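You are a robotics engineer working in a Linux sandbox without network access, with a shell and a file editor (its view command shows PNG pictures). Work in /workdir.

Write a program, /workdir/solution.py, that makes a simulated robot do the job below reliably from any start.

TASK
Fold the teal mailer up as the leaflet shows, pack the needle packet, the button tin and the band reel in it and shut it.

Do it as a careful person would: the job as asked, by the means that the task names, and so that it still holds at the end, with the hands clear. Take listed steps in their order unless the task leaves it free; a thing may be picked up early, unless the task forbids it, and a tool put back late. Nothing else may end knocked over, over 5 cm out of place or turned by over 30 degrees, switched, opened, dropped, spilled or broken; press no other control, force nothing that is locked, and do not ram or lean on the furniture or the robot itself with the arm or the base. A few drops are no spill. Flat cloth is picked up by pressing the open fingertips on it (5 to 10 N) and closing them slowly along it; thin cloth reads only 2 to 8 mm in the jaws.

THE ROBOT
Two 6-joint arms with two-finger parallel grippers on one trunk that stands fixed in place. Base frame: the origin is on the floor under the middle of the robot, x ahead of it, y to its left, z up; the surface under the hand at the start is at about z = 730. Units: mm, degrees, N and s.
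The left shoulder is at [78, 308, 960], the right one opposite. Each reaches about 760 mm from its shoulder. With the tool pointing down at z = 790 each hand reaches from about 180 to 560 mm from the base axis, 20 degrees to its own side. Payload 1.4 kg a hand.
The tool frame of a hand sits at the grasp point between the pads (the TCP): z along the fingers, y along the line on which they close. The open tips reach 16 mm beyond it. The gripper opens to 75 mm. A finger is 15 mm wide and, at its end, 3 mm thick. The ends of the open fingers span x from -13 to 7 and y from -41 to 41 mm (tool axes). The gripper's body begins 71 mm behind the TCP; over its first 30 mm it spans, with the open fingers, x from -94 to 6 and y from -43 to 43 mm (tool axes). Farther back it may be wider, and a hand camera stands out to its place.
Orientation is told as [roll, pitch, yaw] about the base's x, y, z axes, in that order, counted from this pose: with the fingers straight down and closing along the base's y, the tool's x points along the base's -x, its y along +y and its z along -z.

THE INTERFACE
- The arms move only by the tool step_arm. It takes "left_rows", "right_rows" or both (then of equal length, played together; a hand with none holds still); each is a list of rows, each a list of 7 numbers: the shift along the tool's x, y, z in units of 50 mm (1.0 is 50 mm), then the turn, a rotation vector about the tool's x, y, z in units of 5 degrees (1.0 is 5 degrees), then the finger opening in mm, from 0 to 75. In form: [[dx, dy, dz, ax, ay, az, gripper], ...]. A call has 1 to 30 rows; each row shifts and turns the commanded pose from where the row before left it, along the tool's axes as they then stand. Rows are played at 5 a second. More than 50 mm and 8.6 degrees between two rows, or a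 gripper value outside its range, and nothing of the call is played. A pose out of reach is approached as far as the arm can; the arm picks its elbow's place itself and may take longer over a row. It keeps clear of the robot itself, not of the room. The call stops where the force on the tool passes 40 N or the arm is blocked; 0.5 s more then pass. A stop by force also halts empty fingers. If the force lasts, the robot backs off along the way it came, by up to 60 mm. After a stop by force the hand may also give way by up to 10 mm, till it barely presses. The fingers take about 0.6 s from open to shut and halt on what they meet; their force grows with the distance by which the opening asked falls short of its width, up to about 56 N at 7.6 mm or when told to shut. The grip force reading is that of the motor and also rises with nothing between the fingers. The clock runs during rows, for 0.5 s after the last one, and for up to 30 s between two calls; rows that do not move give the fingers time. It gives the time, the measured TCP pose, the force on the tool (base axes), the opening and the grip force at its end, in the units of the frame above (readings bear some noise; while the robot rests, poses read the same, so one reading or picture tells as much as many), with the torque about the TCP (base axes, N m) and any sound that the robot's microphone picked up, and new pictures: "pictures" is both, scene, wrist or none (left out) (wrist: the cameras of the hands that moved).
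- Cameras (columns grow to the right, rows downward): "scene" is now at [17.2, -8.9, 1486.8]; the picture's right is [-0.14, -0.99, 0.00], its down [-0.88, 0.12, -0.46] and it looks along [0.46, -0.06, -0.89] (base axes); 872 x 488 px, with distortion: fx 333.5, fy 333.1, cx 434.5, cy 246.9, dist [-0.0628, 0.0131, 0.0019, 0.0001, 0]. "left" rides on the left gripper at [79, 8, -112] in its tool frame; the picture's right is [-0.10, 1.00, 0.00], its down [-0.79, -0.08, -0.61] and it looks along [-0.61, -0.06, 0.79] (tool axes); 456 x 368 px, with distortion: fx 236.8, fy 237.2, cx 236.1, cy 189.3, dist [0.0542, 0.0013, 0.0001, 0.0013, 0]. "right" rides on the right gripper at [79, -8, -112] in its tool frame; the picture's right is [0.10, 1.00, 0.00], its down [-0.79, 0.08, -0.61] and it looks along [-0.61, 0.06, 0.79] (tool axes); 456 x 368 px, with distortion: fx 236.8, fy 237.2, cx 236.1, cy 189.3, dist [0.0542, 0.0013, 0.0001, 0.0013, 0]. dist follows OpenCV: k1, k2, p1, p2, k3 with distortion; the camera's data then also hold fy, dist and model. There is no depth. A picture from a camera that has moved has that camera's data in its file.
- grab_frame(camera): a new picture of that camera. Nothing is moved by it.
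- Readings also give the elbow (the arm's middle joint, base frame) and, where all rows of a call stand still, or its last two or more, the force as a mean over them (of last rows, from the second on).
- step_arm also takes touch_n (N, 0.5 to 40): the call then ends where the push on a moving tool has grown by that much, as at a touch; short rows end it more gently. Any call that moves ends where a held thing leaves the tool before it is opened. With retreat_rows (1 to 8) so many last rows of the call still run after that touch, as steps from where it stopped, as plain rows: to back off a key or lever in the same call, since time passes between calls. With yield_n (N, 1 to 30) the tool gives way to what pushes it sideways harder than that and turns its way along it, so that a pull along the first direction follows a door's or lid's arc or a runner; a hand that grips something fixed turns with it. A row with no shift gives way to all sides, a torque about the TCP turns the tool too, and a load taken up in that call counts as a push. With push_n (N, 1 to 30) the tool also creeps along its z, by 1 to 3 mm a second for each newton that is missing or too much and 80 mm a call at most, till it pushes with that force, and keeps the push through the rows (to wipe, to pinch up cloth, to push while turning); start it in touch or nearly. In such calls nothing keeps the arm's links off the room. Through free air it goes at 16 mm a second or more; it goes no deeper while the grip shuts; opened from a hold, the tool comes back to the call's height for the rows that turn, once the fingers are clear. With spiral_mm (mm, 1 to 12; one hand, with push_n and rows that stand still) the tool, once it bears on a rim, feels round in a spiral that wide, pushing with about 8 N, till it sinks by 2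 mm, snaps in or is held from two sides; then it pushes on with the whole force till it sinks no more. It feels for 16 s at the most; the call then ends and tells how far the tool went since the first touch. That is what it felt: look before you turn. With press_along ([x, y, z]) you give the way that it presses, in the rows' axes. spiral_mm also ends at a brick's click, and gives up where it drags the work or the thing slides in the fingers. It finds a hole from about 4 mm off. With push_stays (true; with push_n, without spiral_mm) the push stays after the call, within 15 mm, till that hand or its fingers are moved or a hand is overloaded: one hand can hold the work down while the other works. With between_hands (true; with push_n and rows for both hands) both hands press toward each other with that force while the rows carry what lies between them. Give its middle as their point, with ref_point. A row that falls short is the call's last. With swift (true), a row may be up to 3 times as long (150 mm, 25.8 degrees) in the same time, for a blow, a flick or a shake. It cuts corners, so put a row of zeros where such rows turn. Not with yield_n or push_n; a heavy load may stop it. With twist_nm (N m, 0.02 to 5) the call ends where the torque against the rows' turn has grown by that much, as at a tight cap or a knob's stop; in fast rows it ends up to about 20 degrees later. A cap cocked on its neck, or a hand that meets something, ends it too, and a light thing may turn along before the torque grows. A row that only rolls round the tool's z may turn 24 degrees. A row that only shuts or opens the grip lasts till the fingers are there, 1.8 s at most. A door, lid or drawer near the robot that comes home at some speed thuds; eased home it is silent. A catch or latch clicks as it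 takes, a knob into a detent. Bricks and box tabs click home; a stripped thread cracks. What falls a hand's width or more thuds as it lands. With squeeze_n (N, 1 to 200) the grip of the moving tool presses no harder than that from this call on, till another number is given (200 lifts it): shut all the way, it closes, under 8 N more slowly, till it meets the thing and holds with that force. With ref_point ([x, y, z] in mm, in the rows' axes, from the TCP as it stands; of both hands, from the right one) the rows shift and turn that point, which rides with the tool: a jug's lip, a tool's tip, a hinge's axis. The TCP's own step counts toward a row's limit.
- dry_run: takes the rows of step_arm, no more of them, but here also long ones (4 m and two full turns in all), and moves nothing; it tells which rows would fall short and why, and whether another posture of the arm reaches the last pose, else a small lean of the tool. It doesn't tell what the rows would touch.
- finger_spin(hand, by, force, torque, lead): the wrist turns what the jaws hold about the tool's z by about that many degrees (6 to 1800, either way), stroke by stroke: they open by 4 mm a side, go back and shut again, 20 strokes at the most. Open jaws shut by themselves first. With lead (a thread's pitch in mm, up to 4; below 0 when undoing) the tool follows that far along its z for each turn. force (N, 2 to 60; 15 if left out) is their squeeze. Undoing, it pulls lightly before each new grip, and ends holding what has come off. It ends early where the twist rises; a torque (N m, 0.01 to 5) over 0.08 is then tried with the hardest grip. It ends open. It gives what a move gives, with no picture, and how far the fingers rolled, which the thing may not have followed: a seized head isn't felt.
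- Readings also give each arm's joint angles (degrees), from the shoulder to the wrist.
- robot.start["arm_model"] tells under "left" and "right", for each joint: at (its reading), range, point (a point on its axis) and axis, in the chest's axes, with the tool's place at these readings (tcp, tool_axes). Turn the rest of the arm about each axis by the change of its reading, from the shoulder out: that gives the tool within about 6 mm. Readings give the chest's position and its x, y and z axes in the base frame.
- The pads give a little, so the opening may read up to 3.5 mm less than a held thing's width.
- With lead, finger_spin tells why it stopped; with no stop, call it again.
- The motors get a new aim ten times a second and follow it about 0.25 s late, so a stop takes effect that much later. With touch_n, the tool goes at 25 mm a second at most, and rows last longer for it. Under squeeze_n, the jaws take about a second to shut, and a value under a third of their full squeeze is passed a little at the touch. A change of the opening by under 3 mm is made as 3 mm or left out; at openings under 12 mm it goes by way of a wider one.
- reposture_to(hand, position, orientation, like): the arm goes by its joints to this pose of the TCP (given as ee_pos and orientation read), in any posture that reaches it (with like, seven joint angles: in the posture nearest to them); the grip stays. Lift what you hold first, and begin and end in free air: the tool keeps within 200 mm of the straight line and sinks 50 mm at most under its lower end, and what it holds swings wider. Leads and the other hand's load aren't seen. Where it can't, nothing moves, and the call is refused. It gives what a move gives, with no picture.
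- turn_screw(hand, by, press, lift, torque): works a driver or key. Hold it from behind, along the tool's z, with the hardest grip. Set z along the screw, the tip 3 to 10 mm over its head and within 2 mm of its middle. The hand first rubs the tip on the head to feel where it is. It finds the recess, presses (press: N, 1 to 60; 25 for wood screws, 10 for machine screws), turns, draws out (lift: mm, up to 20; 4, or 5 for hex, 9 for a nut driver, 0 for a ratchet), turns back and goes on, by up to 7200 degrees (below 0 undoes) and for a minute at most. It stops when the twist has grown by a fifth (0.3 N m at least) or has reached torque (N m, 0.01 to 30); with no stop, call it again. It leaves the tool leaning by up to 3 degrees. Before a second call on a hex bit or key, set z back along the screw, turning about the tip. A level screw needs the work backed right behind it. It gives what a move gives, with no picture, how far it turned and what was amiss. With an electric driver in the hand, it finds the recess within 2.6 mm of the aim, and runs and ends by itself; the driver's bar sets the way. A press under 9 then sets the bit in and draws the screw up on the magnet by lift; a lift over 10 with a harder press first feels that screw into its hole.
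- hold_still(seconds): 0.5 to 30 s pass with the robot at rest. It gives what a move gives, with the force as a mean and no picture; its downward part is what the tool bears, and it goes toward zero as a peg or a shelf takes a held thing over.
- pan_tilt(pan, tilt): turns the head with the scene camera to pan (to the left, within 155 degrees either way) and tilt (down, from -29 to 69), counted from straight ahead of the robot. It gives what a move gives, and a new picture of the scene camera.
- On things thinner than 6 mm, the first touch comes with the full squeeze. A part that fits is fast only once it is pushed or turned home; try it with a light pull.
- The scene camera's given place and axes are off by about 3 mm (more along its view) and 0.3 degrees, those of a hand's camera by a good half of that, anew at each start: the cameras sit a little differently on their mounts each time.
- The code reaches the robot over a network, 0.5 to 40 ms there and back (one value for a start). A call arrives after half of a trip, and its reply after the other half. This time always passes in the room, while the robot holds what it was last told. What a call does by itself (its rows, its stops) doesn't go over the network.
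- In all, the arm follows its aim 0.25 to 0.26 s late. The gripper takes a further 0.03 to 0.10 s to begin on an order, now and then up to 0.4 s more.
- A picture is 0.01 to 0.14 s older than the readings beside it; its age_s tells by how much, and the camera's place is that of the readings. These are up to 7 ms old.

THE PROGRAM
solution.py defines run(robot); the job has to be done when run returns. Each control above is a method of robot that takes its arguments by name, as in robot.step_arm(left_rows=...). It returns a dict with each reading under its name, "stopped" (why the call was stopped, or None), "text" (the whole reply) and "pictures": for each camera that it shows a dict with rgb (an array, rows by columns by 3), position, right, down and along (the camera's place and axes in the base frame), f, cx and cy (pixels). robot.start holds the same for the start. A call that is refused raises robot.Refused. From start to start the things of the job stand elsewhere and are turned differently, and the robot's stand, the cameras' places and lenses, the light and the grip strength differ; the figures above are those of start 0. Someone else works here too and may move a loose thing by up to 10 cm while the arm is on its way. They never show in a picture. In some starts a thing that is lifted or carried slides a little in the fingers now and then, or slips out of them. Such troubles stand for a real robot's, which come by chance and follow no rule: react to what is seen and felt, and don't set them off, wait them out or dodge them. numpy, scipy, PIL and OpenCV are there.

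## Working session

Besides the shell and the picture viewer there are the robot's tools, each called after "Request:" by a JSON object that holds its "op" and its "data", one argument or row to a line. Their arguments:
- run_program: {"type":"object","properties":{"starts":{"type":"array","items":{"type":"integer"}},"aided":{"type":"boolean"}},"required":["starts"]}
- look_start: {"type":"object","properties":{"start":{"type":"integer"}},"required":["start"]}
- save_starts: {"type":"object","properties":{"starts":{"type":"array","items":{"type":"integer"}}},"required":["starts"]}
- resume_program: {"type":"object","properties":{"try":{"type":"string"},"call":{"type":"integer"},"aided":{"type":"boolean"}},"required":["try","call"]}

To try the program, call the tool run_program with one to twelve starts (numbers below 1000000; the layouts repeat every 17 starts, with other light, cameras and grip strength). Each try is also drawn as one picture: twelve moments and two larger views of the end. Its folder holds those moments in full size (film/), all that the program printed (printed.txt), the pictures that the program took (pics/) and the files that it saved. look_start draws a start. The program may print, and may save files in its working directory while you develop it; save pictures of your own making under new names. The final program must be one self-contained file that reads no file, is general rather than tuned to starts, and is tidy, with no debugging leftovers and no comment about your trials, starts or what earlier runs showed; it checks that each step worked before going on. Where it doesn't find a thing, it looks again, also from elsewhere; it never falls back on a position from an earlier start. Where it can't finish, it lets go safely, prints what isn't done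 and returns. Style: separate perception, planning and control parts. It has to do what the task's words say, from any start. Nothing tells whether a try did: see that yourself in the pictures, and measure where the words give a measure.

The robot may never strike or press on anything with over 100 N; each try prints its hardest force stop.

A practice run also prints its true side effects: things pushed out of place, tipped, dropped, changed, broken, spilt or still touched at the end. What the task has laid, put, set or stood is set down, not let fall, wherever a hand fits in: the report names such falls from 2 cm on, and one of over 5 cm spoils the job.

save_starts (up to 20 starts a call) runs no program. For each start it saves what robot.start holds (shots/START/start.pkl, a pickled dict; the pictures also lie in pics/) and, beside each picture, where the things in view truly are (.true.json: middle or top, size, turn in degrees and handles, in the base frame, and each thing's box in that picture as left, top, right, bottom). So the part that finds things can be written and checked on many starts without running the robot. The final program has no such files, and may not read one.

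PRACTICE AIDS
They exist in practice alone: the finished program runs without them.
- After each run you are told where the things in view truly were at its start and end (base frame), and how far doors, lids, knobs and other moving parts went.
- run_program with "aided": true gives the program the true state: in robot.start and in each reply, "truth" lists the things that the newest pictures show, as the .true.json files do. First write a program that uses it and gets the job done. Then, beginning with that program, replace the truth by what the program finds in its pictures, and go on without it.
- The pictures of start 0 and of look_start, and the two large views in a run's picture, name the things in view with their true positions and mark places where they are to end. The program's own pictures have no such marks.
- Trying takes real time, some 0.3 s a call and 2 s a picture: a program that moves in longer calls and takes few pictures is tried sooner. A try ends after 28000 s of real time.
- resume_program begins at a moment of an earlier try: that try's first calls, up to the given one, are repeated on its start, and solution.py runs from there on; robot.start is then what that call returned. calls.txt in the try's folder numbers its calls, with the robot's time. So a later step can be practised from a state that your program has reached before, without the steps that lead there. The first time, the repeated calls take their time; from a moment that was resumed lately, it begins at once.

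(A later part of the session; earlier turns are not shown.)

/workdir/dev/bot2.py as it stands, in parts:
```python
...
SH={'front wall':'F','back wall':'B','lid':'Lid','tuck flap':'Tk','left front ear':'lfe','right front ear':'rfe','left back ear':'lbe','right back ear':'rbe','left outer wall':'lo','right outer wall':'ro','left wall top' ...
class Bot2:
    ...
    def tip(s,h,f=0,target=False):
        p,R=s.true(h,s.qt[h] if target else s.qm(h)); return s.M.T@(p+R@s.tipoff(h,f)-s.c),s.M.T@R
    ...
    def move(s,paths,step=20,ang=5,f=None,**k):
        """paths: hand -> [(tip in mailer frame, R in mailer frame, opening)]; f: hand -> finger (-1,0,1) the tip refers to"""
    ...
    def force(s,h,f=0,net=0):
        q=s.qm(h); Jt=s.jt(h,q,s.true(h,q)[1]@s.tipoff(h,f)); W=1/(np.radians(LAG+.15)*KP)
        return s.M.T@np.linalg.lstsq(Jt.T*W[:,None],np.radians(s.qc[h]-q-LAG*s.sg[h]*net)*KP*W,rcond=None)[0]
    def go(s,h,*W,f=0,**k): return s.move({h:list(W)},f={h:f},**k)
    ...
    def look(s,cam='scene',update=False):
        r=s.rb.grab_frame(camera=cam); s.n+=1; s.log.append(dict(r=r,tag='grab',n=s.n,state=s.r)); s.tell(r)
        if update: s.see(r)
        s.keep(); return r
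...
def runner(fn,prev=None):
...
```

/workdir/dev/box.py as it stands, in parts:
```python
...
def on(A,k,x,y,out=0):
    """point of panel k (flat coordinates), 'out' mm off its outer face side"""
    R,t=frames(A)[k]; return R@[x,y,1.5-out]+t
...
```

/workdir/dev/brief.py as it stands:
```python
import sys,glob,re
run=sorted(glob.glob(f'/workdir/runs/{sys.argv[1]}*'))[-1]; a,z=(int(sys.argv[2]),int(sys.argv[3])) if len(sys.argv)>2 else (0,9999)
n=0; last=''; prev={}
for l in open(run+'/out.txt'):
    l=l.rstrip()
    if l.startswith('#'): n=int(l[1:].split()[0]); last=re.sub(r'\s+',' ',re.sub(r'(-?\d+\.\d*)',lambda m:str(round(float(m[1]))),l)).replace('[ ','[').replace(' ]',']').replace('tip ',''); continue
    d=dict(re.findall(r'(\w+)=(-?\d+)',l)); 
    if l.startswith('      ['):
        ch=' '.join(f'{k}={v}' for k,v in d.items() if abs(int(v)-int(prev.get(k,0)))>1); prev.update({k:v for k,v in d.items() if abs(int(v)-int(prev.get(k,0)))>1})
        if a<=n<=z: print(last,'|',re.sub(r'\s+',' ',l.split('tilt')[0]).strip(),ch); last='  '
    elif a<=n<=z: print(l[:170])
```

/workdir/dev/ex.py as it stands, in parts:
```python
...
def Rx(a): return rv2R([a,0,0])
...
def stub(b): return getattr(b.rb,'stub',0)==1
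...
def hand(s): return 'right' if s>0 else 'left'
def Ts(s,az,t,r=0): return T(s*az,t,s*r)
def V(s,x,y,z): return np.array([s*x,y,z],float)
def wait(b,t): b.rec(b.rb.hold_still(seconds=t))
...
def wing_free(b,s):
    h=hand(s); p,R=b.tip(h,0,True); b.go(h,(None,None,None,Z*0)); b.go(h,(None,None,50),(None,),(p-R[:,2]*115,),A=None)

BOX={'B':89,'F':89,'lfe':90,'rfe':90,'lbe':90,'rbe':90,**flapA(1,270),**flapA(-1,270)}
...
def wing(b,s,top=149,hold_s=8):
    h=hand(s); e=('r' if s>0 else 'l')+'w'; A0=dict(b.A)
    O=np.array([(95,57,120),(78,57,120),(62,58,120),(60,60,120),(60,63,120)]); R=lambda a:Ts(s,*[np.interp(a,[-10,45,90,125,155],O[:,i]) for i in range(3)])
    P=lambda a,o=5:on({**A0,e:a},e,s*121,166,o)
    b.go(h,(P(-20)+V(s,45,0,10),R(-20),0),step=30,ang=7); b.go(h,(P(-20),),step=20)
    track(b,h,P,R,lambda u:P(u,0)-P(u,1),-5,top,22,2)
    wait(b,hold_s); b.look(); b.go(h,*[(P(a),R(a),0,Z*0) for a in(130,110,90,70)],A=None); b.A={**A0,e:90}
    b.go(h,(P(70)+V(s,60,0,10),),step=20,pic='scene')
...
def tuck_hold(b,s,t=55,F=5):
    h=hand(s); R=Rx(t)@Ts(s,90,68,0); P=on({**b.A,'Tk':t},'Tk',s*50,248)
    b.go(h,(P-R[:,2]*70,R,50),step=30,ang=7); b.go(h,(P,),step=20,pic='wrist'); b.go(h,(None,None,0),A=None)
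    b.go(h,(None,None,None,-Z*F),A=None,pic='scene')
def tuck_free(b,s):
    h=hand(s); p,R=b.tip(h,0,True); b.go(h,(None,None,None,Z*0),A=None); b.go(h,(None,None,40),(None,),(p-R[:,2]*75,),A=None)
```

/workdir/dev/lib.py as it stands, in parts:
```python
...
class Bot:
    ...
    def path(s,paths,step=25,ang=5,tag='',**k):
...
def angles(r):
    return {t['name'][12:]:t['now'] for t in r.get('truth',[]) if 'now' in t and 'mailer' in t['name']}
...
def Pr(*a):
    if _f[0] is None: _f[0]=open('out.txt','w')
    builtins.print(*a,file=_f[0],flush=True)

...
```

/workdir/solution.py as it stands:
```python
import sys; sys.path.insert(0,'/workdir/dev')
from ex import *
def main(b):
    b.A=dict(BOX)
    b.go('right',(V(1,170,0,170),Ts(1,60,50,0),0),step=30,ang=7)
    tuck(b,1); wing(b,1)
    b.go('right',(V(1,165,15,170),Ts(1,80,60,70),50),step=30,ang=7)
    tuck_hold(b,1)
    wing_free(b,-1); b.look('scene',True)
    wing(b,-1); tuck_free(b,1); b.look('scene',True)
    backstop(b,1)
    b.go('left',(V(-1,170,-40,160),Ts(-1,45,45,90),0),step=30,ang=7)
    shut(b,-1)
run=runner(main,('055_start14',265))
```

```bash
cd /workdir; cat dev/lib.py dev/box.py dev/coll.py dev/scan.py dev/stub.py dev/cam.py dev/outl.py; python3 dev/brief.py 056 | head -60
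```

```text
import numpy as np, pickle, cv2, time
from scipy.spatial.transform import Rotation as Rot
np.set_printoptions(precision=1,suppress=True,linewidth=200)
R0=np.diag([-1.,1,-1])
def Rof(o): return Rot.from_euler('xyz',o,degrees=True).as_matrix()@R0
def rpy(R): return Rot.from_matrix(R@R0).as_euler('xyz',degrees=True)
def rv2R(v): return Rot.from_rotvec(np.asarray(v,float),degrees=True).as_matrix()
def R2rv(R): return Rot.from_matrix(R).as_rotvec(degrees=True)
def Rz(a): return rv2R([0,0,a])
def unit(v): v=np.asarray(v,float); return v/np.linalg.norm(v)
def frame(z,x):
    z=unit(z); x=np.asarray(x,float); x=unit(x-z*(x@z)); return np.stack([x,np.cross(z,x),z],1)
J=[0,1,3,4,5,6]
class Kin:
    def __init__(s,start,h):
        m=start['arm_model'][h]; c=np.array([0,0,960.])
        s.at=np.array(m['at'])[J]; s.rng=np.array(m['range'])[J]; s.pt=np.array(m['point'])[J]+c
        s.ax=np.array([unit(a) for a in np.array(m['axis'])[J]])
        s.tcp=np.array(m['tcp'])+c; s.R=Rot.from_matrix(np.array(m['tool_axes']).T).as_matrix()
    def chain(s,q):
        R=np.eye(3);t=np.zeros(3);P=[];A=[]
        for i in range(6):
            P.append(R@s.pt[i]+t);A.append(R@s.ax[i])
            Q=cv2.Rodrigues(s.ax[i]*np.radians(q[i]-s.at[i]))[0]
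            t=t+R@(s.pt[i]-Q@s.pt[i]); R=R@Q
        return R@s.tcp+t,R@s.R,np.array(P),np.array(A)
    def fk(s,q): return s.chain(q)[:2]
    def jac(s,q):
        p,R,P,A=s.chain(q); return np.vstack([np.cross(A,p-P).T*np.pi/180,A.T])
    def ik(s,p,R,q0=None,clip=True):
        q=np.array(s.at if q0 is None else q0,float)
        for it in range(60):
            p1,R1,P,A=s.chain(q); Jm=np.vstack([np.cross(A,p1-P).T*np.pi/180,A.T*3])
            e=np.r_[p-p1,3*R2rv(R@R1.T)]
            if np.abs(e).max()<0.02: break
            d=np.linalg.solve(Jm.T@Jm+1e-3*np.eye(6),Jm.T@e); d*=min(1,20/np.abs(d).max()); q+=d
            if clip: q=np.clip(q,s.rng[:,0],s.rng[:,1])
        return q,np.linalg.norm(e)
def rows_between(p,R,q,S,g,n):
    rv=R2rv(R.T@S)
    return [[*((R@rv2R(rv*i/n)).T@(q-p)/n/50),*(rv/n/5),g] for i in range(n)]
class Bot:
    def __init__(s,robot,cmd=None):
        s.rb=robot; s.r=robot.start; s.log=[]
        s.cmd=cmd or {h:s.pose(h) for h in ('left','right')}
        s.g={h:float(np.clip(s.r[h+'_opening'],0,75)) for h in ('left','right')}
        s.n=0
    def pose(s,h): return np.array(s.r[h+'_ee_pos']),Rof(s.r[h+'_orientation'])
    def q(s,h): return np.array(s.r[h+'_joint angles'])[J]
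    def rec(s,r,tag=''):
        s.r=r; s.n+=1; s.log.append(dict(r=r,cmd=dict(s.cmd),tag=tag))
        if r.get('stopped'): Pr('   STOP',r['stopped'])
        for k in r:
            if 'sound' in k or 'heard' in k or 'short' in k: Pr('   NOTE',k,r[k])
    def path(s,paths,step=25,ang=5,tag='',**k):
        rows={}
        for h,W in paths.items():
            p,R=s.cmd[h]; rows[h]=[]
            for w in W:
                q,S=np.array(w[0],float),w[1]; g=w[2] if len(w)>2 and w[2] is not None else s.g[h]
                n=int(max(1,np.ceil(np.linalg.norm(q-p)/step-1e-6),np.ceil(np.linalg.norm(R2rv(R.T@S))/ang-1e-6)))
                rows[h]+=rows_between(p,R,q,S,g,n); p,R=q,S; s.g[h]=g
            s.cmd[h]=(p,R)
        N=max(map(len,rows.values()))
        for h in rows: rows[h]+=[[0]*6+[s.g[h]]]*(N-len(rows[h]))
        pic=k.pop('pictures',None)
        for i in range(0,N,30):
            kk=dict(k)
            if pic and i+30>=N: kk['pictures']=pic
            r=s.rb.step_arm(**{h+'_rows':[[float(x) for x in w] for w in rows[h][i:i+30]] for h in rows},**kk); s.rec(r,tag)
            if r['stopped']:
                for h in rows: s.cmd[h]=s.pose(h)
                break
        return r
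    def go(s,h,p,R=None,g=None,**k):
        return s.path({h:[(p,s.cmd[h][1] if R is None else R,g)]},**k)
    def show(s,h,tag=''):
        p,R=s.pose(h); c,C=s.cmd[h]
        Pr(f'#{s.n} {s.r["time"]:.1f} {tag} {h} p',p,'p-cmd',p-c,'rot',R2rv(R@C.T),'F',s.r[h+'_wrist_force'],'open',s.r[h+'_opening'],'q',s.q(h))
    def grab(s,cam):
        r=s.rb.grab_frame(camera=cam); s.n+=1; s.log.append(dict(r=r,cmd=dict(s.cmd),tag='grab',state=s.r)); return r
    def save(s,name='log.pkl'): pickle.dump(dict(start=s.rb.start,log=s.log),open(name,'wb'))
def angles(r):
    return {t['name'][12:]:t['now'] for t in r.get('truth',[]) if 'now' in t and 'mailer' in t['name']}
def mailer(r):
    for t in r.get('truth',[]):
        if t['name']=='teal mailer': return t
import builtins
_f=[None]
def Pr(*a):
    if _f[0] is None: _f[0]=open('out.txt','w')
    builtins.print(*a,file=_f[0],flush=True)

def tool(az,tilt,roll=0,side=0):
    """fingers point toward azimuth az, tilt from straight down"""
    return Rz(az)@rv2R([0,-tilt,0])@rv2R([side,0,0])@R0@Rz(roll)
from lib import *
from scipy.spatial import cKDTree
def mir(P): return [(-x,y) for x,y in P[::-1]]
def sym(P): return P+mir(P)
EAR=[(90,57),(135,57),(139,61),(139,98.5),(113,113),(90,114.5)]
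WING=[(82,119.5),(95,122.5),(105,128.5),(120,143),(134.5,163),(134.5,196),(82,214.5)]
# name: parent, hinge point, outward direction, outline
PAN={'base':(None,(0,0),(1,0),sym([(93,-54),(93,54)])),
 'F':('base',(0,-54),(0,-1),sym([(90,-117),(90,-54)])),'B':('base',(0,54),(0,1),sym([(90,54),(90,117)])),
 'Lid':('B',(0,117),(0,1),sym([(82,117),(82,221.5)])),'Tk':('Lid',(0,221.5),(0,1),sym([(76.5,221.5),(76.5,255),(74,265),(68,272.5),(58,276.5),(50,277)]))}
for n,s in(('r',1),('l',-1)):
    m=lambda P:[(s*x,y) for x,y in P]
    PAN[n+'fe']=('F',(90*s,0),(s,0),m([(x,-y) for x,y in EAR])); PAN[n+'be']=('B',(90*s,0),(s,0),m(EAR)); PAN[n+'w']=('Lid',(82*s,0),(s,0),m(WING))
    PAN[n+'o']=('base',(93*s,0),(s,0),m([(93,-54.3),(156,-54.3),(156,54.3),(93,54.3)]))
    PAN[n+'t']=(n+'o',(156*s,0),(s,0),m([(156,-50.5),(163,-50.5),(163,50.5),(156,50.5)]))
    PAN[n+'i']=(n+'t',(163*s,0),(s,0),m([(163,-50.5),(222.3,-47.5),(222.3,47.5),(163,50.5)]))
def fill(P,d=3):
    P=np.array(P,np.float32); lo,hi=P.min(0),P.max(0)
    G=[(x,y) for x in np.arange(lo[0],hi[0],d) for y in np.arange(lo[1],hi[1],d) if cv2.pointPolygonTest(P,(float(x),float(y)),False)>0]
    for a,b in zip(P,np.roll(P,1,0)): G+=list(np.linspace(a,b,int(np.linalg.norm(a-b)/d)+2))
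    return np.c_[np.array(G),np.full(len(G),1.5)]
TREE={k:cKDTree(fill(v[3])) for k,v in PAN.items()}
def frames(A):
    T={}
    for k,(par,p,d,_) in PAN.items():
        if par is None: T[k]=(np.eye(3),np.zeros(3)); continue
        Q=rv2R(np.cross([*d,0],[0,0,1])*A.get(k,0)); p=np.array([*p,1.5]); R,t=T[par]; T[k]=(R@Q,t+R@(p-Q@p))
    return T
def on(A,k,x,y,out=0):
    """point of panel k (flat coordinates), 'out' mm off its outer face side"""
    R,t=frames(A)[k]; return R@[x,y,1.5-out]+t
def clear(A,C,r):
    return {k:(TREE[k].query((C-t)@R)[0]-r-1.5).min() for k,(R,t) in frames(A).items()}
from lib import *
def spheres(K,h,q,g=0):
    """(centres, radii) that roughly fill the arm from the elbow on"""
    p,R,P,A=K.chain(q); S=[]
    T=[(x,y,-80,12) for x in(-80,-44,-6) for y in(-31,31)]+[(-44,0,z,31) for z in(-95,-125,-155,-185)]+[(79,8 if h=='left' else -8,-112,17),(50,0,-112,8),(20,0,-112,8)]
    for f in(-1,1):
        T+=[(x,f*(g/2+r),z,r) for x,z,r in((0,12,3),(-2,-4,4),(-16,-6,3),(-2,-25,7),(-30,-25,6),(-4,-52,11),(-45,-50,11),(-86,-62,11))]
    S=[(*(p+R@t[:3]),t[3]) for t in T]
    w=p+R@[-44,0,-167]; fw=unit(P[4]-w); up=np.cross(A[3],fw); up*=np.sign(up@(P[3]-w))
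    S+=[(*(w+fw*45),31),(*(w+fw*68),31),(*(w+fw*50+up*40),28)]+[(*(P[3]+A[3]*a),33) for a in(-15,15)]
    d=unit(P[3]-P[2]); 
    S+=[(*(P[2]+(P[3]-P[2])*u),38) for u in(.2,.4,.6,.8)]
    S=np.array(S); return S[:,:3],S[:,3]
def body_clear(C,r,x0=165,z0=845):
    d=np.stack([C[:,0]-x0,C[:,2]-z0],1); a=np.linalg.norm(np.maximum(d,0),axis=1)+np.minimum(d.max(1),0)-r
    b=np.where(C[:,2]<1010,np.hypot(C[:,0]-60,np.abs(C[:,1])-300)-r-45,999); b[-4:]=999
    c=np.hypot(C[:,0],C[:,1])-r-40
    return a.min(),b.min(),c.min()
def arms_clear(A,B):
    D=np.linalg.norm(A[0][:,None]-B[0][None],axis=2)-A[1][:,None]-B[1][None]
    return D.min(),np.unravel_index(D.argmin(),D.shape)
from ex import *
import json,itertools
from stub import Stub
def mk(pose):
    st=pickle.load(open('/workdir/shots/14/start.pkl','rb')); st['truth']=json.load(open('/workdir/shots/14/pics/000_scene.true.json'))['things']
    b=Bot2(Stub(st)); b.M=Rz(pose[2]); b.c=np.array([*pose[:2],730.]); return b
FAR=np.ones(len(spheres(mk((0,0,0)).K['left'],'left',np.zeros(6))[1]),bool); FAR[[13,14,15,21,22,23]]=False
def solve(b,h,tip,R,g=0,f=0):
    Rw=b.M@R; p=b.c+b.M@np.array(tip,float)-Rw@b.tipoff(h,f,g); sy=300 if h=='left' else -300
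    w=p+Rw@[-44,0,-167]; q0=np.array([np.degrees(np.arctan2(w[1]-sy,w[0]-60))*(-1 if h=='left' else 1),30,70,30,90,0.])
    return b.K[h].ik(p,Rw,q0,False)
def margins(b,h,tip,R,g=0,f=0,A={},oth=None,skip=()):
    q,e=solve(b,h,tip,R,g,f); K=b.K[h]
    if e>1: return {'ik':-99}
    m={'j%d'%(i+1):v*1.5 for i,v in enumerate(np.minimum(q-K.rng[:,0],K.rng[:,1]-q))}; m['ext']=(q[2]-25)*1.
    C,r=spheres(K,h,q,g); a=body_clear(C,r); m.update(plat=a[0]-8,sh=a[1]-15,pole=a[2])
    if oth is not None: m['arm']=arms_clear((C,r),oth)[0]-4
    FAR=np.ones(len(r),bool); FAR[([13,14,15] if f<1 or g<8 else [])+([21,22,23] if f>-1 or g<8 else [])]=False
    Cm=(C-b.c)@b.M; m['table']=(Cm[FAR,2]-r[FAR]).min()*1.5
    for k,v in box.clear(A,Cm[FAR],r[FAR]).items():
        if k not in skip: m[k]=v*1.5
    return m
def sph(b,h,tip,R,g=0,f=0): return spheres(b.K[h],h,solve(b,h,tip,R,g,f)[0],g)
def scan(b,h,cases,az,tilt,roll,n=6,**k):
    """cases: [(tip,A,opening,finger)]"""
    out=[]
    for a,t,r in itertools.product(az,tilt,roll):
        worst=(999,)
        for i,(tip,A,g,f) in enumerate(cases):
            m=margins(b,h,tip,T(a,t,r),g,f,A,**k); kk=min(m,key=m.get); worst=min(worst,(round(m[kk]),kk,i))
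            if worst[0]<-15: break
        out.append((worst,(a,t,r)))
    out.sort(key=lambda x:-x[0][0]); print('; '.join(f'{o[1]} {o[0][0]} {o[0][1]}@{o[0][2]}' for o in out[:n]))
def scan2(b,h,cases,opts,n=5,normal=None,**k):
    """cheapest smooth orientation sequence: cases [(tip,A,g,f)], opts list of (az,tilt,roll)"""
    Rs=[T(*o) for o in opts]; S=np.zeros((len(cases),len(opts))); Kk={}
    for i,(tip,A,g,f) in enumerate(cases):
        for j,R in enumerate(Rs):
            if normal and R[:,2]@normal[i]>.05: S[i,j]=-99; continue
            m=margins(b,h,tip,R,g,f,A,**k); kk=min(m,key=m.get); S[i,j]=m[kk]; Kk[i,j]=kk
    Q=Rot.from_matrix(np.array(Rs)).as_quat(); D=2*np.degrees(np.arccos(np.clip(np.abs(Q@Q.T),0,1)))
    C=np.maximum(0,24-S)**2*.3; best=C[0]; back=[]
    for i in range(1,len(cases)):
        t=best[:,None]+(D/12)**2; back.append(t.argmin(0)); best=t.min(0)+C[i]
    for j in np.argsort(best)[:n]:
        p=[j]
        for bk in back[::-1]: p.append(bk[p[-1]])
        p=p[::-1]; print(round(best[j]),[(opts[q],round(S[i,q]),Kk.get((i,q))) for i,q in enumerate(p)])
import sys,os; sys.path.insert(0,'/workdir/dev'); sys.path.insert(0,'/workdir')
from lib import *
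import json
class Stub:
    """kinematics only: checks rows and reach before a real try"""
    stub=1
    class Refused(Exception): pass
    def __init__(s,start):
        s.start=start; s.r={k:v for k,v in start.items() if k!='pictures'}; s.r['pictures']={}
        s.c={h:(np.array(start[h+'_ee_pos']),Rof(start[h+'_orientation'])) for h in('left','right')}; s.n=0
    def step_arm(s,**k):
        r=dict(s.r); s.n+=1; r['text']=''
        for h in s.c:
            p,R=s.c[h]
            for w in k.get(h+'_rows',[]):
                w=np.array(w)
                if np.linalg.norm(w[:3])>1 or np.linalg.norm(w[3:6])*5>8.6 or not 0<=w[6]<=75: raise s.Refused(f'call {s.n} {h} {w}')
                p=p+R@w[:3]*50; R=R@rv2R(w[3:6]*5); r[h+'_opening']=w[6]
            s.c[h]=(p,R); r[h+'_ee_pos']=list(p); r[h+'_orientation']=list(rpy(R))
        s.r=r; return r
    def grab_frame(s,**k): return s.r
    hold_still=grab_frame
if __name__=='__main__':
    a=sys.argv[1]
    if ':' in a:
        run,n=a.split(':'); import glob; run=glob.glob(f'/workdir/runs/{run}*')[-1]; L=pickle.load(open(run+'/log.pkl','rb'))
        e=[e for e in L['log'] if e['n']==int(n)][0]; st={**e.get('state',{}),**e['r']}
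    else:
        st=pickle.load(open(f'/workdir/shots/{int(a)%17}/start.pkl','rb')); st['truth']=json.load(open(f'/workdir/shots/{int(a)%17}/pics/000_scene.true.json'))['things']
    os.makedirs('/tmp/stub',exist_ok=True); os.chdir('/tmp/stub')
    import solution; solution.run(Stub(st))
    for l in open('out.txt'):
        if not l.startswith(('#','      ')): print(l.rstrip()[:150])
        elif l.startswith('#'): last=l
    print('last',last)
import numpy as np, cv2, json, pickle
def proj(p,P):
    P=np.asarray(P,float); d=P-np.asarray(p['position'])
    z=d@np.asarray(p['along']); x=d@np.asarray(p['right'])/z; y=d@np.asarray(p['down'])/z
    k1,k2,p1,p2,k3=p['dist']; r2=x*x+y*y; k=1+k1*r2+k2*r2**2+k3*r2**3
    xd=x*k+2*p1*x*y+p2*(r2+2*x*x); yd=y*k+p1*(r2+2*y*y)+2*p2*x*y
    return np.stack([p['f']*xd+p['cx'],p['fy']*yd+p['cy']],-1)
def rect(p,c,yaw,x0,x1,y0,y1,s,z=732):
    a=np.radians(yaw); X,Y=np.meshgrid(np.arange(x0,x1,1/s),np.arange(y1,y0,-1/s))
    P=np.stack([c[0]+np.cos(a)*X-np.sin(a)*Y,c[1]+np.sin(a)*X+np.cos(a)*Y,np.full_like(X,z)],-1)
    uv=proj(p,P).astype(np.float32)
    return cv2.remap(p['rgb'],uv[...,0],uv[...,1],cv2.INTER_CUBIC)
import numpy as np
half=[(0,-107),(7,-110),(10,-117),(90,-117),(90,-114.5),(113,-113),(139,-98.5),(139,-61),(135,-57),(90,-57),(90,-54.3),(156,-54.3),(156,-50.5),(222.3,-47.5),(222.3,47.5),(156,50.5),(156,54.3),(90,54.3),(90,57),(135,57),(139,61),(139,98.5),(113,113),(90,114.5),(90,117),(82,117),(82,119.5),(95,122.5),(105,128.5),(113,135.5),(120,143),(134.5,163),(134.5,196),(82,214.5),(82,221.5),(76.5,221.5),(76.5,255),(74,265),(68,272.5),(58,276.5),(50,277),(0,277)]
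OUT=np.array(half+[(-x,y) for x,y in half[-2:0:-1]],float)
#268 r [56 51 203] err [1 0 -7] F [0 -3 0] o 0 | [-1. -2. 2.] -2.0 B=89 F=89 li=98 lo=90 lt=82 ri=98 rt=81 Tk=10
   u 17.0 F 3.1
#269 r [57 46 203] err [2 10 -3] F [0 -4 -1] o 0 | [-0.9 -3. 2. ] -3.0 Tk=13
   u 25.5 F 4.3
#270 r [57 43 202] err [2 12 0] F [0 -5 -3] o 0 | [-0.9 -3. 2. ] -3.0 Tk=15
   u 31.0 F 5.3
#271 r [57 42 201] err [2 13 2] F [-1 -5 -4] o 0 | [-0.9 -3. 2. ] -3.0 
   u 33.0 F 6.5
#272 r [58 41 201] err [2 13 2] F [-1 -5 -6] o 0 | [-0.9 -3. 2. ] -3.0 Tk=17
   u 35.0 F 7.5
#273 r [58 40 199] err [3 14 1] F [-1 -6 -6] o 0 | [-0.9 -3. 2. ] -3.0 
   u 37.5 F 8.0
#274 r [58 40 197] err [3 15 1] F [-1 -6 -7] o 0 | [-0.9 -3. 2. ] -3.0 Tk=19
   u 39.5 F 8.0
#275 r [58 40 196] err [3 16 1] F [-1 -6 -7] o 0 | [-0.9 -3. 2. ] -3.0 
   u 40.5 F 8.0
#276 r [58 39 196] err [3 16 1] F [0 -6 -7] o 0 | [-0.9 -4. 2. ] -3.0 
   u 41.5 F 8.0
#277 r [58 39 194] err [3 16 0] F [0 -6 -7] o 0 | [ 0.1 -4. 2. ] -3.0 
   u 43.0 F 8.0
#278 r [58 40 192] err [3 17 0] F [0 -6 -7] o 0 | [ 0.1 -4. 2. ] -3.0 
   u 44.0 F 8.0
#279 r [59 40 192] err [4 18 -1] F [0 -6 -6] o 0 | [ 0.1 -4. 2. ] -3.0 
   u 45.0 F 8.0
#280 r [59 40 191] err [4 18 -1] F [0 -6 -6] o 0 | [ 0.1 -4. 2. ] -3.0 
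   u 46.0 F 8.0
#281 r [59 40 190] err [4 19 -2] F [0 -6 -6] o 0 | [ 0.1 -4. 2. ] -3.0 
   u 47.0 F 8.0
#283 r [151 37 206] err [1 0 -1] F [0 0 0] o 0 | [ 2.1 -4. 2. ] -2.0 Tk=8
#286 r [120 51 112] err [-1 1 -2] F [0 -2 0] o 0 | [ 3.1 -3.9 2. ] -2.0 rw=11 ro=90
   u 15.0 F 2.0
#287 r [118 42 112] err [1 6 -1] F [-2 -2 0] o 0 | [ 2.1 -4. 2. ] -3.0 rw=21
   u 28.0 F 2.9
#288 r [111 30 114] err [0 0 0] F [-3 -2 -1] o 0 | [ 2.1 -4. 2. ] -3.0 rfe=90 rw=46
   u 49.5 F 3.1
#289 r [97 18 115] err [-2 -3 1] F [-4 0 0] o 0 | [ 2.1 -4. 2. ] -2.0 rw=77
   u 76.0 F 2.6
#290 r [80 16 115] err [-2 -1 1] F [-3 1 -1] o 0 | [ 3.1 -2.9 2. ] -2.0 rw=104
   u 100.5 F 2.3
#291 r [63 21 115] err [-2 1 1] F [-2 2 0] o 0 | [ 3.1 -2.9 2. ] -2.0 rw=128
   u 125.5 F 1.0
#292 r [53 29 109] err [2 -2 -5] F [-3 2 0] o 0 | [ 3.1 -2.9 3. ] -1.0 rw=146
   u 144.0 F 2.2
#293 r [52 33 114] err [1 2 0] F [-3 3 -1] o 0 | [ 3. -1.9 3. ] -1.0 rw=153
   u 150.0 F 2.6
   | [ 3. -1.9 3. ] -1.0 
#297 r [160 21 123] err [0 0 -1] F [1 -1 1] o 0 | [ 3. -1.9 3. ] -1.0 rw=91
#300 r [51 34 181] err [1 -2 -4] F [-3 2 -2] o 50 | [ 4. -0.9 3. ] -1.0 Tk=4
#302 r [57 24 149] err [7 -12 -36] F [0 0 -1] o 0 | [ 3. -0.9 3. ] -1.0 
#304 l [-172 60 156] err [-1 0 -3] F [1 1 -1] o 50 | [ 3. -1.9 1. ] -1.0 
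#308 l [-117 40 111] err [4 -9 -3] F [0 1 0] o 0 | [ 2.3 -9.9 1. ] 6.0 
   u 31.5 F 0.0
#309 l [-109 28 112] err [0 0 -2] F [2 1 0] o 0 | [ 6.6 -17.8 1. ] 11.0 lw=2
   u 53.5 F 0.0
#310 l [-97 18 113] err [0 -1 -1] F [2 1 -1] o 0 | [ 12.9 -25.6 1. ] 16.0 
   u 75.5 F 0.8
#311 l [-81 14 114] err [1 -3 0] F [2 1 -1] o 0 | [ 20.1 -31.3 1. ] 20.0 
   u 98.5 F 0.8
#312 l [-67 19 113] err [0 -1 -1] F [2 2 0] o 0 | [ 22.2 -33.2 1. ] 22.0 
   u 120.0 F 1.5
```

```bash
cd /workdir; cat runs/026*/solution.py; echo ------; cat runs/027*/solution.py; nproc; free -g; cat dev/ov.py dev/sheet.py dev/brief.py
```

```text
import sys; sys.path.insert(0,'/workdir/dev')
from ex import *
def main(b):
    b.A={}
    park(b,'right',(395,-305),(300,-320),23,0)
    park(b,'right',(483,-226),(545,-325),0,0,20)
    drag(b,(340,10),-112)
    drag(b,(335,-5),-121)
    b.go("right",([190,100,120],T(50,20,20),75),([110,230,100],T(70,15,70),75),step=35,ang=7)
    hold(b,'left',(-10,5),T(-80,35),70,22)
    f=walk(b,'right',(76.5,234),90,90,F=3.5,pic='wrist')
    go=lambda *W,**k: b.go('right',*W,f=f,**k)
    def P(a): return on({'B':a},'B',np.interp(a,[0,16,60,90],[66,60,55,55]),np.interp(a,[90,140],[230,224]),np.interp(a,[0,16,60,90],[3,6,5,2]))
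    def R(a): return T(np.interp(a,[0,45,90,143],[90,90,120,120]),np.interp(a,[0,15,45,100,143],[45,55,58,55,40]),np.interp(a,[0,45,100,143],[90,55,40,55]))
    def sweep(seq): go(*[(P(a),R(a),np.interp(a,[0,45,90],[75,65,60]),Z*0) for a in seq],step=25,ang=12,pic='both',A=lambda u:{'B':np.interp(u,[0,1],[seq[0],seq[-1]])}); b.A={'B':seq[-1]}
    for seq in ((4,8,12,16),(20,25,30,35),(40,45,50,55)): sweep(seq)
    unhold(b,'left',30); b.go('left',([-172,0,50],T(-70,38)))
    hold(b,'left',(-178,0),T(-80,45),72,20)
    for seq in ((60,65,70,75,80),(90,100,110),(120,130,140),(143,)): sweep(seq)
    b.rec(b.rb.hold_still(seconds=15))
    sweep((130,120,110,100,90,80)); go(([150,86,190],None,60),pic='both'); b.look()
run=runner(main)
------
import sys; sys.path.insert(0,'/workdir/dev')
from ex import *
def main(b):
    b.A={'B':50}; f=-int(np.sign(walkR(90,15,0,0,90)[2,1]))
    go=lambda *W,**k: b.go('right',*W,f=f,**k)
    def P(a): return on({'B':a},'B',np.interp(a,[0,16,60,90],[66,60,55,55]),np.interp(a,[90,140],[230,224]),np.interp(a,[0,16,60,90],[3,6,5,2]))
    def R(a): return T(np.interp(a,[0,45,90,143],[90,90,120,120]),np.interp(a,[0,15,45,100,143],[45,55,58,55,40]),np.interp(a,[0,45,100,143],[90,55,40,55]))
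    def sweep(seq,pic='scene'): go(*[(P(a),R(a),np.interp(a,[0,45,90],[75,65,60]),Z*0) for a in seq],step=25,ang=12,pic=pic,A=lambda u:{'B':np.interp(u,[0,1],[seq[0],seq[-1]])}); b.A={'B':seq[-1]}
    sweep((45,35,25,16))
    unhold(b,'left',30); b.go('left',([-172,0,50],T(-70,38)))
    hold(b,'left',(-178,0),T(-80,45),72,20)
    for seq in ((20,30,40,50),(60,65,70,75,80),(90,100,110),(120,130,140),(143,)): sweep(seq,'both')
    b.rec(b.rb.hold_still(seconds=15))
    sweep((130,120,110,100,90,80)); go(([150,86,190],None,60),pic='both'); b.look()
run=runner(main,('026_start14',34))
2
               total        used        free      shared  buff/cache   available
Mem:               3           0           3           0           0           3
Swap:              0           0           0
import sys,glob
from bot2 import *
from cam import proj
from PIL import Image
run=sorted(glob.glob(f'/workdir/runs/{sys.argv[1]}*'))[-1]; L=pickle.load(open(run+'/log.pkl','rb'))['log']; S=pickle.load(open(run+'/states.pkl','rb'))
ims=[]; A={}
for e in L:
    r=e['r']; A.update({SH[k]:v for k,v in angles(r).items()})
    if str(e['n']) in sys.argv[2:]:
        p=r['pictures']['scene']; m=mailer(r); M=Rz(m['yaw']); c=np.array([*m['centre'][:2],730]); k=3
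        im=cv2.resize((255*(p['rgb'][90:330,320:580]/255)**.6).astype(np.uint8),None,fx=k,fy=k,interpolation=cv2.INTER_CUBIC)
        px=lambda P:((proj(p,P)+.5-[320,90])*k).round().astype(np.int32)
        for n,(R,t) in box.frames(A).items():
            P=np.array(box.PAN[n][3]); cv2.polylines(im,[px((np.c_[P,np.full(len(P),1.5)]@R.T+t)@M.T+c)],True,(255,255,0),1)
        b=Bot2.__new__(Bot2); b.__dict__.update(S[e['n']]); b.r={**e.get('state',{}),**r}
        for h in HH:
            pp,R=b.true(h,b.qm(h)); cv2.polylines(im,[px(np.array([[6,0,-68],[6,0,16],[-5,0,16],[-98,0,-68]])@R.T+pp)],True,(255,0,0),1)
        ims.append(im)
Image.fromarray(np.hstack(ims)).save('/tmp/a.png')
import sys,pickle,glob,numpy as np,cv2
from PIL import Image
run=sorted(glob.glob(f'/workdir/runs/{sys.argv[1]}*'))[-1]; L=pickle.load(open(run+'/log.pkl','rb'))
sel=[int(a) for a in sys.argv[3:]]; cams=sys.argv[2]; ims=[]
for e in L['log']:
    if sel and e['n'] not in sel: continue
    for c,p in e['r'].get('pictures',{}).items():
        if c[0] not in cams: continue
        im=p['rgb']
        if c=='scene': im=cv2.resize(im[110:390,265:612],(456,368),interpolation=cv2.INTER_CUBIC)
        else: im=im[::-1,::-1]
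        im=(255*(im/255)**.7).astype(np.uint8).copy(); cv2.putText(im,f"{e['n']}{c[0]}",(4,20),0,.7,(255,255,0),2); ims.append(im)
ims=ims[-12:]
w=min(4,len(ims))
while len(ims)%w: ims.append(ims[0]*0)
Image.fromarray(np.vstack([np.hstack(ims[i:i+w]) for i in range(0,len(ims),w)])).save('/tmp/a.png')
import sys,glob,re
run=sorted(glob.glob(f'/workdir/runs/{sys.argv[1]}*'))[-1]; a,z=(int(sys.argv[2]),int(sys.argv[3])) if len(sys.argv)>2 else (0,9999)
n=0; last=''; prev={}
for l in open(run+'/out.txt'):
    l=l.rstrip()
    if l.startswith('#'): n=int(l[1:].split()[0]); last=re.sub(r'\s+',' ',re.sub(r'(-?\d+\.\d*)',lambda m:str(round(float(m[1]))),l)).replace('[ ','[').replace(' ]',']').replace('tip ',''); continue
    d=dict(re.findall(r'(\w+)=(-?\d+)',l)); 
    if l.startswith('      ['):
        ch=' '.join(f'{k}={v}' for k,v in d.items() if abs(int(v)-int(prev.get(k,0)))>1); prev.update({k:v for k,v in d.items() if abs(int(v)-int(prev.get(k,0)))>1})
        if a<=n<=z: print(last,'|',re.sub(r'\s+',' ',l.split('tilt')[0]).strip(),ch); last='  '
    elif a<=n<=z: print(l[:170])
```

```bash
cd /workdir; cat >> dev/ex.py <<'EOF'

def tuck2(b,s,top=105,x=38,y=267,fmax=13,ff=1.2):
    h,o=hand(s),hand(-s); A0=dict(b.A); R=Ts(s,90,52,15); p0=b.tip(o)[0]; sh=np.zeros(3)
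    P=lambda t,out=5,x=x:on({**A0,'Tk':t},'Tk',s*x,y,out)+sh
    N=lambda t:P(t,0)-P(t,1)
    b.go(h,(P(10,8,155)-Z*15,R,0),(P(-20,8,125),),(P(-20,8),),step=30,ang=7)
    u=-5;F=3;U=np.arange(-30,top+20,.5)
    for i in range(14):
        un=min(u+18,top); um=(u+un)/2
        b.move({h:[(P(t),R,0,N(t)*F) for t in(um,un)],o:[(None,None,None,-Z*8-N(t)*[0,1,0]*F*ff) for t in(um,un)]},step=20,ang=7,pic='scene',A=None)
        sh=(b.tip(o)[0]-p0)*[1,2,0]
        p=b.tip(h)[0]; u=un if stub(b) else U[np.linalg.norm(np.array([P(t) for t in U])-p,axis=1).argmin()]
        F=float(np.clip(b.force(h,0,1)@N(u),0,fmax)); Pr('   u',u,'F',round(F,1),'sh',sh,'tip',p,'r',np.linalg.norm((p-on(A0,'Tk',0,221.5)-sh)[1:]).round())
        if u>=top-4: break
    wait(b,8)
    b.move({h:[(P(a),R,0,Z*0) for a in(80,60,40)],o:[(None,None,None,-Z*8)]},A=None); b.A={**A0,'Tk':55}; b.go(h,(P(40,8,150),),pic='scene')
EOF
cat > solution.py <<'EOF'
import sys; sys.path.insert(0,'/workdir/dev')
from ex import *
def main(b):
    b.A=dict(BOX)
    b.go('right',(V(1,170,0,170),Ts(1,60,50,0),0),step=30,ang=7)
    tuck2(b,1); wing(b,1)
    b.go('right',(V(1,165,15,170),Ts(1,80,60,70),50),step=30,ang=7)
    tuck_hold(b,1)
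    wing_free(b,-1); b.look('scene',True)
    wing(b,-1); tuck_free(b,1); b.look('scene',True)
run=runner(main,('055_start14',265))
EOF
python3 dev/stub.py 055:264 2>&1 | grep -v '^   u' | tail -20
```

```text
   near before 295 6 {'l:Lid': (-1, 5), 'l:Tk': (5, 0), 'l:lw': (-8, 5)}
last #312 r tip [122.7  11.6 197.3] err [ 3.2 -0.8 -3.4] F [-3.3  3.  -0.5] o 40.0
```

Request:
{"op": "resume_program", "data": {
  "try": "055_start14",
  "call": 265,
  "aided": true
}}

```text
start 14: the program ran to its end; ended at 590 s after 55 calls; force stops 0; side effects: none; picture: runs/057_start14/film.png
truly, at the start (base frame, mm): teal mailer middle [373.0, -12.0, 731.0], turned -94.0 degrees; needle packet middle [395.0, -305.0, 738.0], turned -67.0 degrees; teal mailer inside top [377.0, -13.0, 733.0], turned -94.0 degrees; button tin middle [302.0, 300.0, 738.0], turned -44.0 degrees; band reel middle [483.0, -226.0, 738.0], turned -127.0 degrees; teal mailer left front ear middle [298.0, 108.0, 731.0], turned to -0.0 degrees (shut 90.0, open 0.0); teal mailer left outer wall middle [382.0, 112.0, 731.0], turned to -0.0 degrees (shut 90.0, open 0.0); teal mailer front wall middle [288.0, -6.0, 731.0], turned to 0.0 degrees (shut 90.0, open 0.0); teal mailer left wall top middle [385.0, 147.0, 731.0], turned to 0.0 degrees (shut 90.0, open 0.0); teal mailer left inner wall middle [388.0, 181.0, 731.0], turned to 0.0 degrees (shut 90.0, open 0.0); teal mailer left back ear middle [465.0, 95.0, 731.0], turned to 0.0 degrees (shut 90.0, open 0.0); teal mailer back wall middle [458.0, -19.0, 731.0], turned to -0.0 degrees (shut 90.0, open 0.0); teal mailer right front ear middle [280.0, -119.0, 731.0], turned to -0.0 degrees (shut 90.0, open 0.0); teal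 mailer right outer wall middle [363.0, -137.0, 731.0], turned to -0.0 degrees (shut 90.0, open 0.0); teal mailer left lid wing middle [550.0, 79.0, 731.0], turned to 0.0 degrees (shut 90.0, open 0.0); teal mailer lid middle [542.0, -26.0, 731.0], turned to -0.0 degrees (shut 90.0, open 0.0)
truly, at the end (base frame, mm): teal mailer middle [370.0, -31.0, 731.0], turned -64.0 degrees; needle packet middle [403.0, -317.0, 738.0], turned -67.0 degrees; teal mailer inside top [373.0, -30.0, 733.0], turned -64.0 degrees; button tin middle [302.0, 300.0, 738.0], turned -44.0 degrees; band reel middle [544.0, -326.0, 738.0], turned -123.0 degrees; teal mailer left lid wing middle [371.0, 87.0, 847.0], turned to 1.5 degrees (shut 90.0, open 0.0); teal mailer right lid wing middle [434.0, -92.0, 847.0], turned to 87.9 degrees (shut 90.0, open 0.0); teal mailer tuck flap middle [415.0, -9.0, 927.0], turned to 6.1 degrees (shut 90.0, open 0.0); teal mailer right wall top middle [410.0, -112.0, 795.0], turned to 80.9 degrees (shut 90.0, open 0.0); teal mailer left back ear middle [356.0, 63.0, 761.0], turned to 89.5 degrees (shut 90.0, open 0.0); teal mailer left wall top middle [330.0, 50.0, 795.0], turned to 81.8 degrees (shut 90.0, open 0.0); teal mailer lid middle [418.0, -7.0, 847.0], turned to -0.6 degrees (shut 90.0, open 0.0); teal mailer left outer wall middle [328.0, 52.0, 763.0], turned to 89.6 degrees (shut 90.0, open 0.0); teal mailer left inner wall middle [331.0, 46.0, 765.0], turned to 97.5 degrees (shut 90.0, open 0.0); teal mailer right inner wall middle [408.0, -109.0, 765.0], turned to 98.4 degrees (shut 90.0, open 0.0); teal mailer right front ear middle [382.0, -126.0, 762.0], turned to 89.5 degrees (shut 90.0, open 0.0)
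truly, parts that move: teal mailer left front ear turns from 90 (shut) to 0 (open) degrees: -0 at the start, -0 to -0 on the way, -0 at the end; teal mailer left outer wall turns from 90 (shut) to 0 (open) degrees: -0 at the start, -0 to 89.6 on the way, 89.6 at the end; teal mailer front wall turns from 90 (shut) to 0 (open) degrees: 0 at the start, 0 to 89.5 on the way, 89.5 at the end; teal mailer left wall top turns from 90 (shut) to 0 (open) degrees: 0 at the start, 0 to 81.8 on the way, 81.8 at the end; teal mailer left inner wall turns from 90 (shut) to 0 (open) degrees: 0 at the start, 0 to 97.5 on the way, 97.5 at the end; teal mailer left back ear turns from 90 (shut) to 0 (open) degrees: 0 at the start, 0 to 89.5 on the way, 89.5 at the end; teal mailer back wall turns from 90 (shut) to 0 (open) degrees: -0 at the start, -0 to 90.4 on the way, 90.3 at the end; teal mailer right front ear turns from 90 (shut) to 0 (open) degrees: -0 at the start, -0 to 89.5 on the way, 89.5 at the end
```

```bash
cd /workdir; python3 dev/brief.py 057 266 284; python3 dev/sheet.py 057 s 267 268 269 270 272 275 278 280
```

```text
#268 l [-66 62 114] err [-3 2 -6] F [1 3 -9] o 2 | [ 0. -1. 6.] -2.0 B=89 F=89 li=98 lo=90 lt=82 Lid=7 ri=98 rt=81 Tk=11
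   u 24.5 F 2.8 sh [-1.7  8.6 -0. ] tip [ 41.   53.  208.9] r 42.0
#269 l [-66 61 114] err [-2 1 -5] F [1 2 -9] o 2 | [-1. -1. 6.] -2.0 Tk=13
   u 28.0 F 3.9 sh [-1.7  6.8 -0. ] tip [ 40.8  48.7 208.4] r 42.0
#270 l [-66 61 114] err [-3 1 -6] F [1 3 -9] o 2 | [-1. -1. 6.] -2.0 
   u 32.0 F 5.3 sh [-1.8  6.7 -0. ] tip [ 41.1  46.1 207.1] r 42.0
#271 l [-65 63 114] err [-2 2 -6] F [1 3 -9] o 2 | [-1. -1. 7.] -2.0 Lid=9 Tk=16
   u 38.0 F 6.5 sh [-1.5  9.1 -0. ] tip [ 41.1  44.8 204.9] r 42.0
#272 l [-65 62 114] err [-2 2 -5] F [1 4 -9] o 2 | [-1. -1. 6.] -2.0 Tk=18
   u 41.0 F 7.5 sh [-1.6  8.2 -0. ] tip [ 41.   44.  200.6] r 38.0
#273 l [-65 63 114] err [-2 3 -6] F [0 4 -9] o 2 | [-1. -1. 7.] -2.0 Tk=22
   u 48.5 F 8.1 sh [-1.2 10.1 -0. ] tip [ 40.9  42.3 197.5] r 38.0
#274 l [-65 63 114] err [-2 3 -6] F [0 3 -9] o 2 | [-1. -1. 7.] -3.0 
   u 51.5 F 8.6 sh [-1.1  9.8 -0. ] tip [ 41.5  44.3 192.1] r 32.0
#275 l [-65 62 114] err [-2 2 -6] F [0 3 -9] o 2 | [-1. -1. 6.] -3.0 
   u 53.5 F 8.7 sh [-1.1  8.4 -0. ] tip [ 42.1  45.2 188.4] r 28.0
#276 l [-65 60 114] err [-2 0 -5] F [1 3 -8] o 2 | [-1. -1. 4.] -3.0 Lid=6
   u 50.0 F 8.9 sh [-0.7  4.5  0. ] tip [ 43.2  45.4 186.3] r 24.0
#277 l [-63 60 114] err [0 0 -5] F [0 4 -8] o 2 | [ 0. -1. 3.] -4.0 
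   u 53.5 F 8.5 sh [0.6 4.  0. ] tip [ 44.2  42.6 186.5] r 25.0
#278 l [-63 59 114] err [0 -1 -5] F [0 3 -8] o 2 | [ 0. -1. 3.] -4.0 
   u 52.5 F 8.2 sh [0.8 2.5 0. ] tip [ 44.5  42.2 186.2] r 24.0
#279 l [-63 59 114] err [0 -1 -5] F [0 3 -8] o 2 | [ 0. -2. 2.] -4.0 
   u 53.5 F 7.6 sh [ 1.   1.8 -0. ] tip [ 45.   40.6 186.3] r 25.0
#280 l [-63 58 114] err [0 -2 -5] F [0 3 -8] o 2 | [ 0. -2. 2.] -4.0 Lid=4
   u 50.5 F 7.2 sh [ 1.3 -0.2  0. ] tip [ 44.8  40.3 186.5] r 24.0
#281 l [-62 58 114] err [1 -2 -5] F [0 3 -8] o 2 | [ 0. -2. 2.] -4.0 
   u 51.0 F 6.7 sh [ 1.7 -0.8  0. ] tip [ 45.8  38.2 187.6] r 26.0
#284 r [152 33 207] err [0 -1 -2] F [1 0 2] o 0 | [ 3. -0.9 2. ] -2.0 Tk=9
```

View /tmp/a.png

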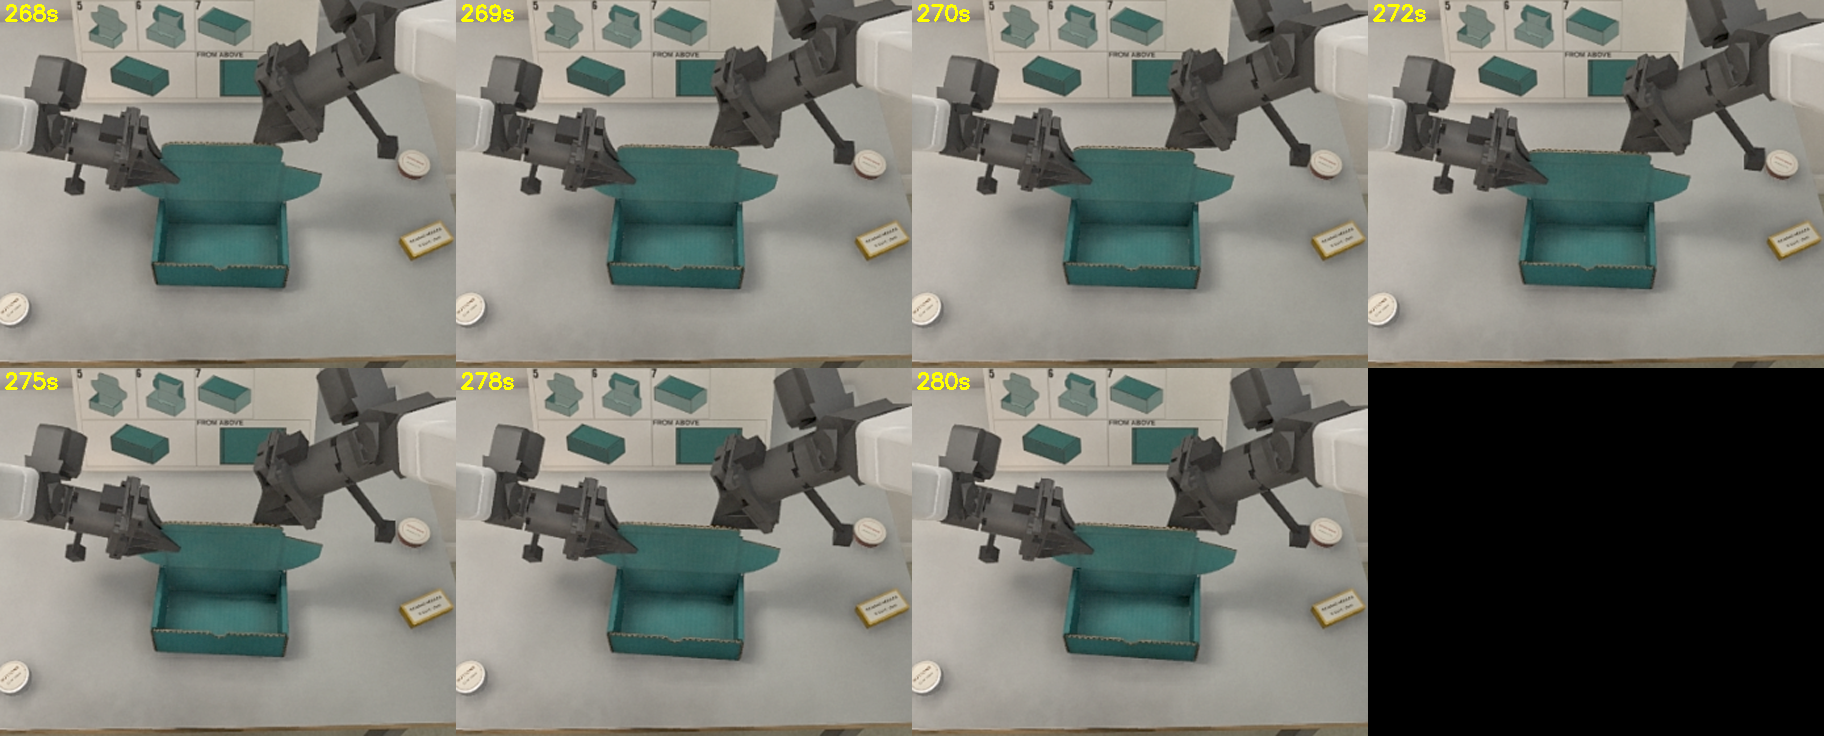

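```bash
cd /workdir; cat > solution.py <<'EOF'
import sys; sys.path.insert(0,'/workdir/dev')
from ex import *
def main(b):
    b.A=dict(BOX); s=1; h,o='right','left'
    b.go('right',(V(1,170,0,170),Ts(1,60,50,0),0),step=30,ang=7)
    p,R=b.tip(o,0,True); b.go(o,(None,None,None,Z*0)); b.go(o,(None,None,30),(None,),(p+[-6,0,-14],),(None,None,0),(None,),(None,),A=None); b.go(o,(None,None,None,-Z*10),A=None,pic='scene')
    A0=dict(b.A); R=Ts(s,90,52,15); x=38; y=267
    P=lambda t,out=5,x=x:on({**A0,'Tk':t},'Tk',s*x,y,out)
    b.go(h,(P(10,8,155)-Z*15,R,0),(P(-20,8,125),),(P(-20,8),),step=30,ang=7)
    r=b.go(h,(P(0),),pic='scene',A=None); F=3; A=dict(A0)
    for i in range(22):
        A.update({SH[k]:v for k,v in angles(r).items()} if not stub(b) else {'Tk':i*5})
        t=A['Tk']+A.get('Lid',0); n=Rx(t)@-Y; p=b.tip(h)[0]
        rr=(p-on(A,'Tk',0,221.5))@(Rx(t)@Z)
        p1=p+n*6+Rx(t)@Z*np.clip(46-rr,-3,3); p1[0]=x
        r=b.move({h:[(p1,R,0,n*F)],o:[(None,None,None,-Z*10-n*[0,1,0]*F)]},pic='scene',A=None)
        mv=(b.tip(h)[0]-p)@n
        Pr('  t',round(t),'r',round(rr),'Fcmd',F,'moved',round(mv,1),b.force(h,0,0),b.force(h,0,1),b.r[h+'_wrist_force'])
        F=min(14,F+np.clip((6-mv)*.3,-1,1.5)).__round__(1)
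        if A['Tk']>98: break
run=runner(main,('055_start14',265))
EOF
python3 dev/stub.py 055:264 2>&1 | grep -v '^  t' | tail -20
```

```text
   near before 267 6 {'l:Lid': (-1, 5), 'l:Tk': (5, 0), 'l:lw': (-8, 5)}
last #292 l tip [-73.4  58.6  91.7] err [ -4.3  -1.5 -13.8] F [ 0.1  0.3 -7.9] o 0.0
```

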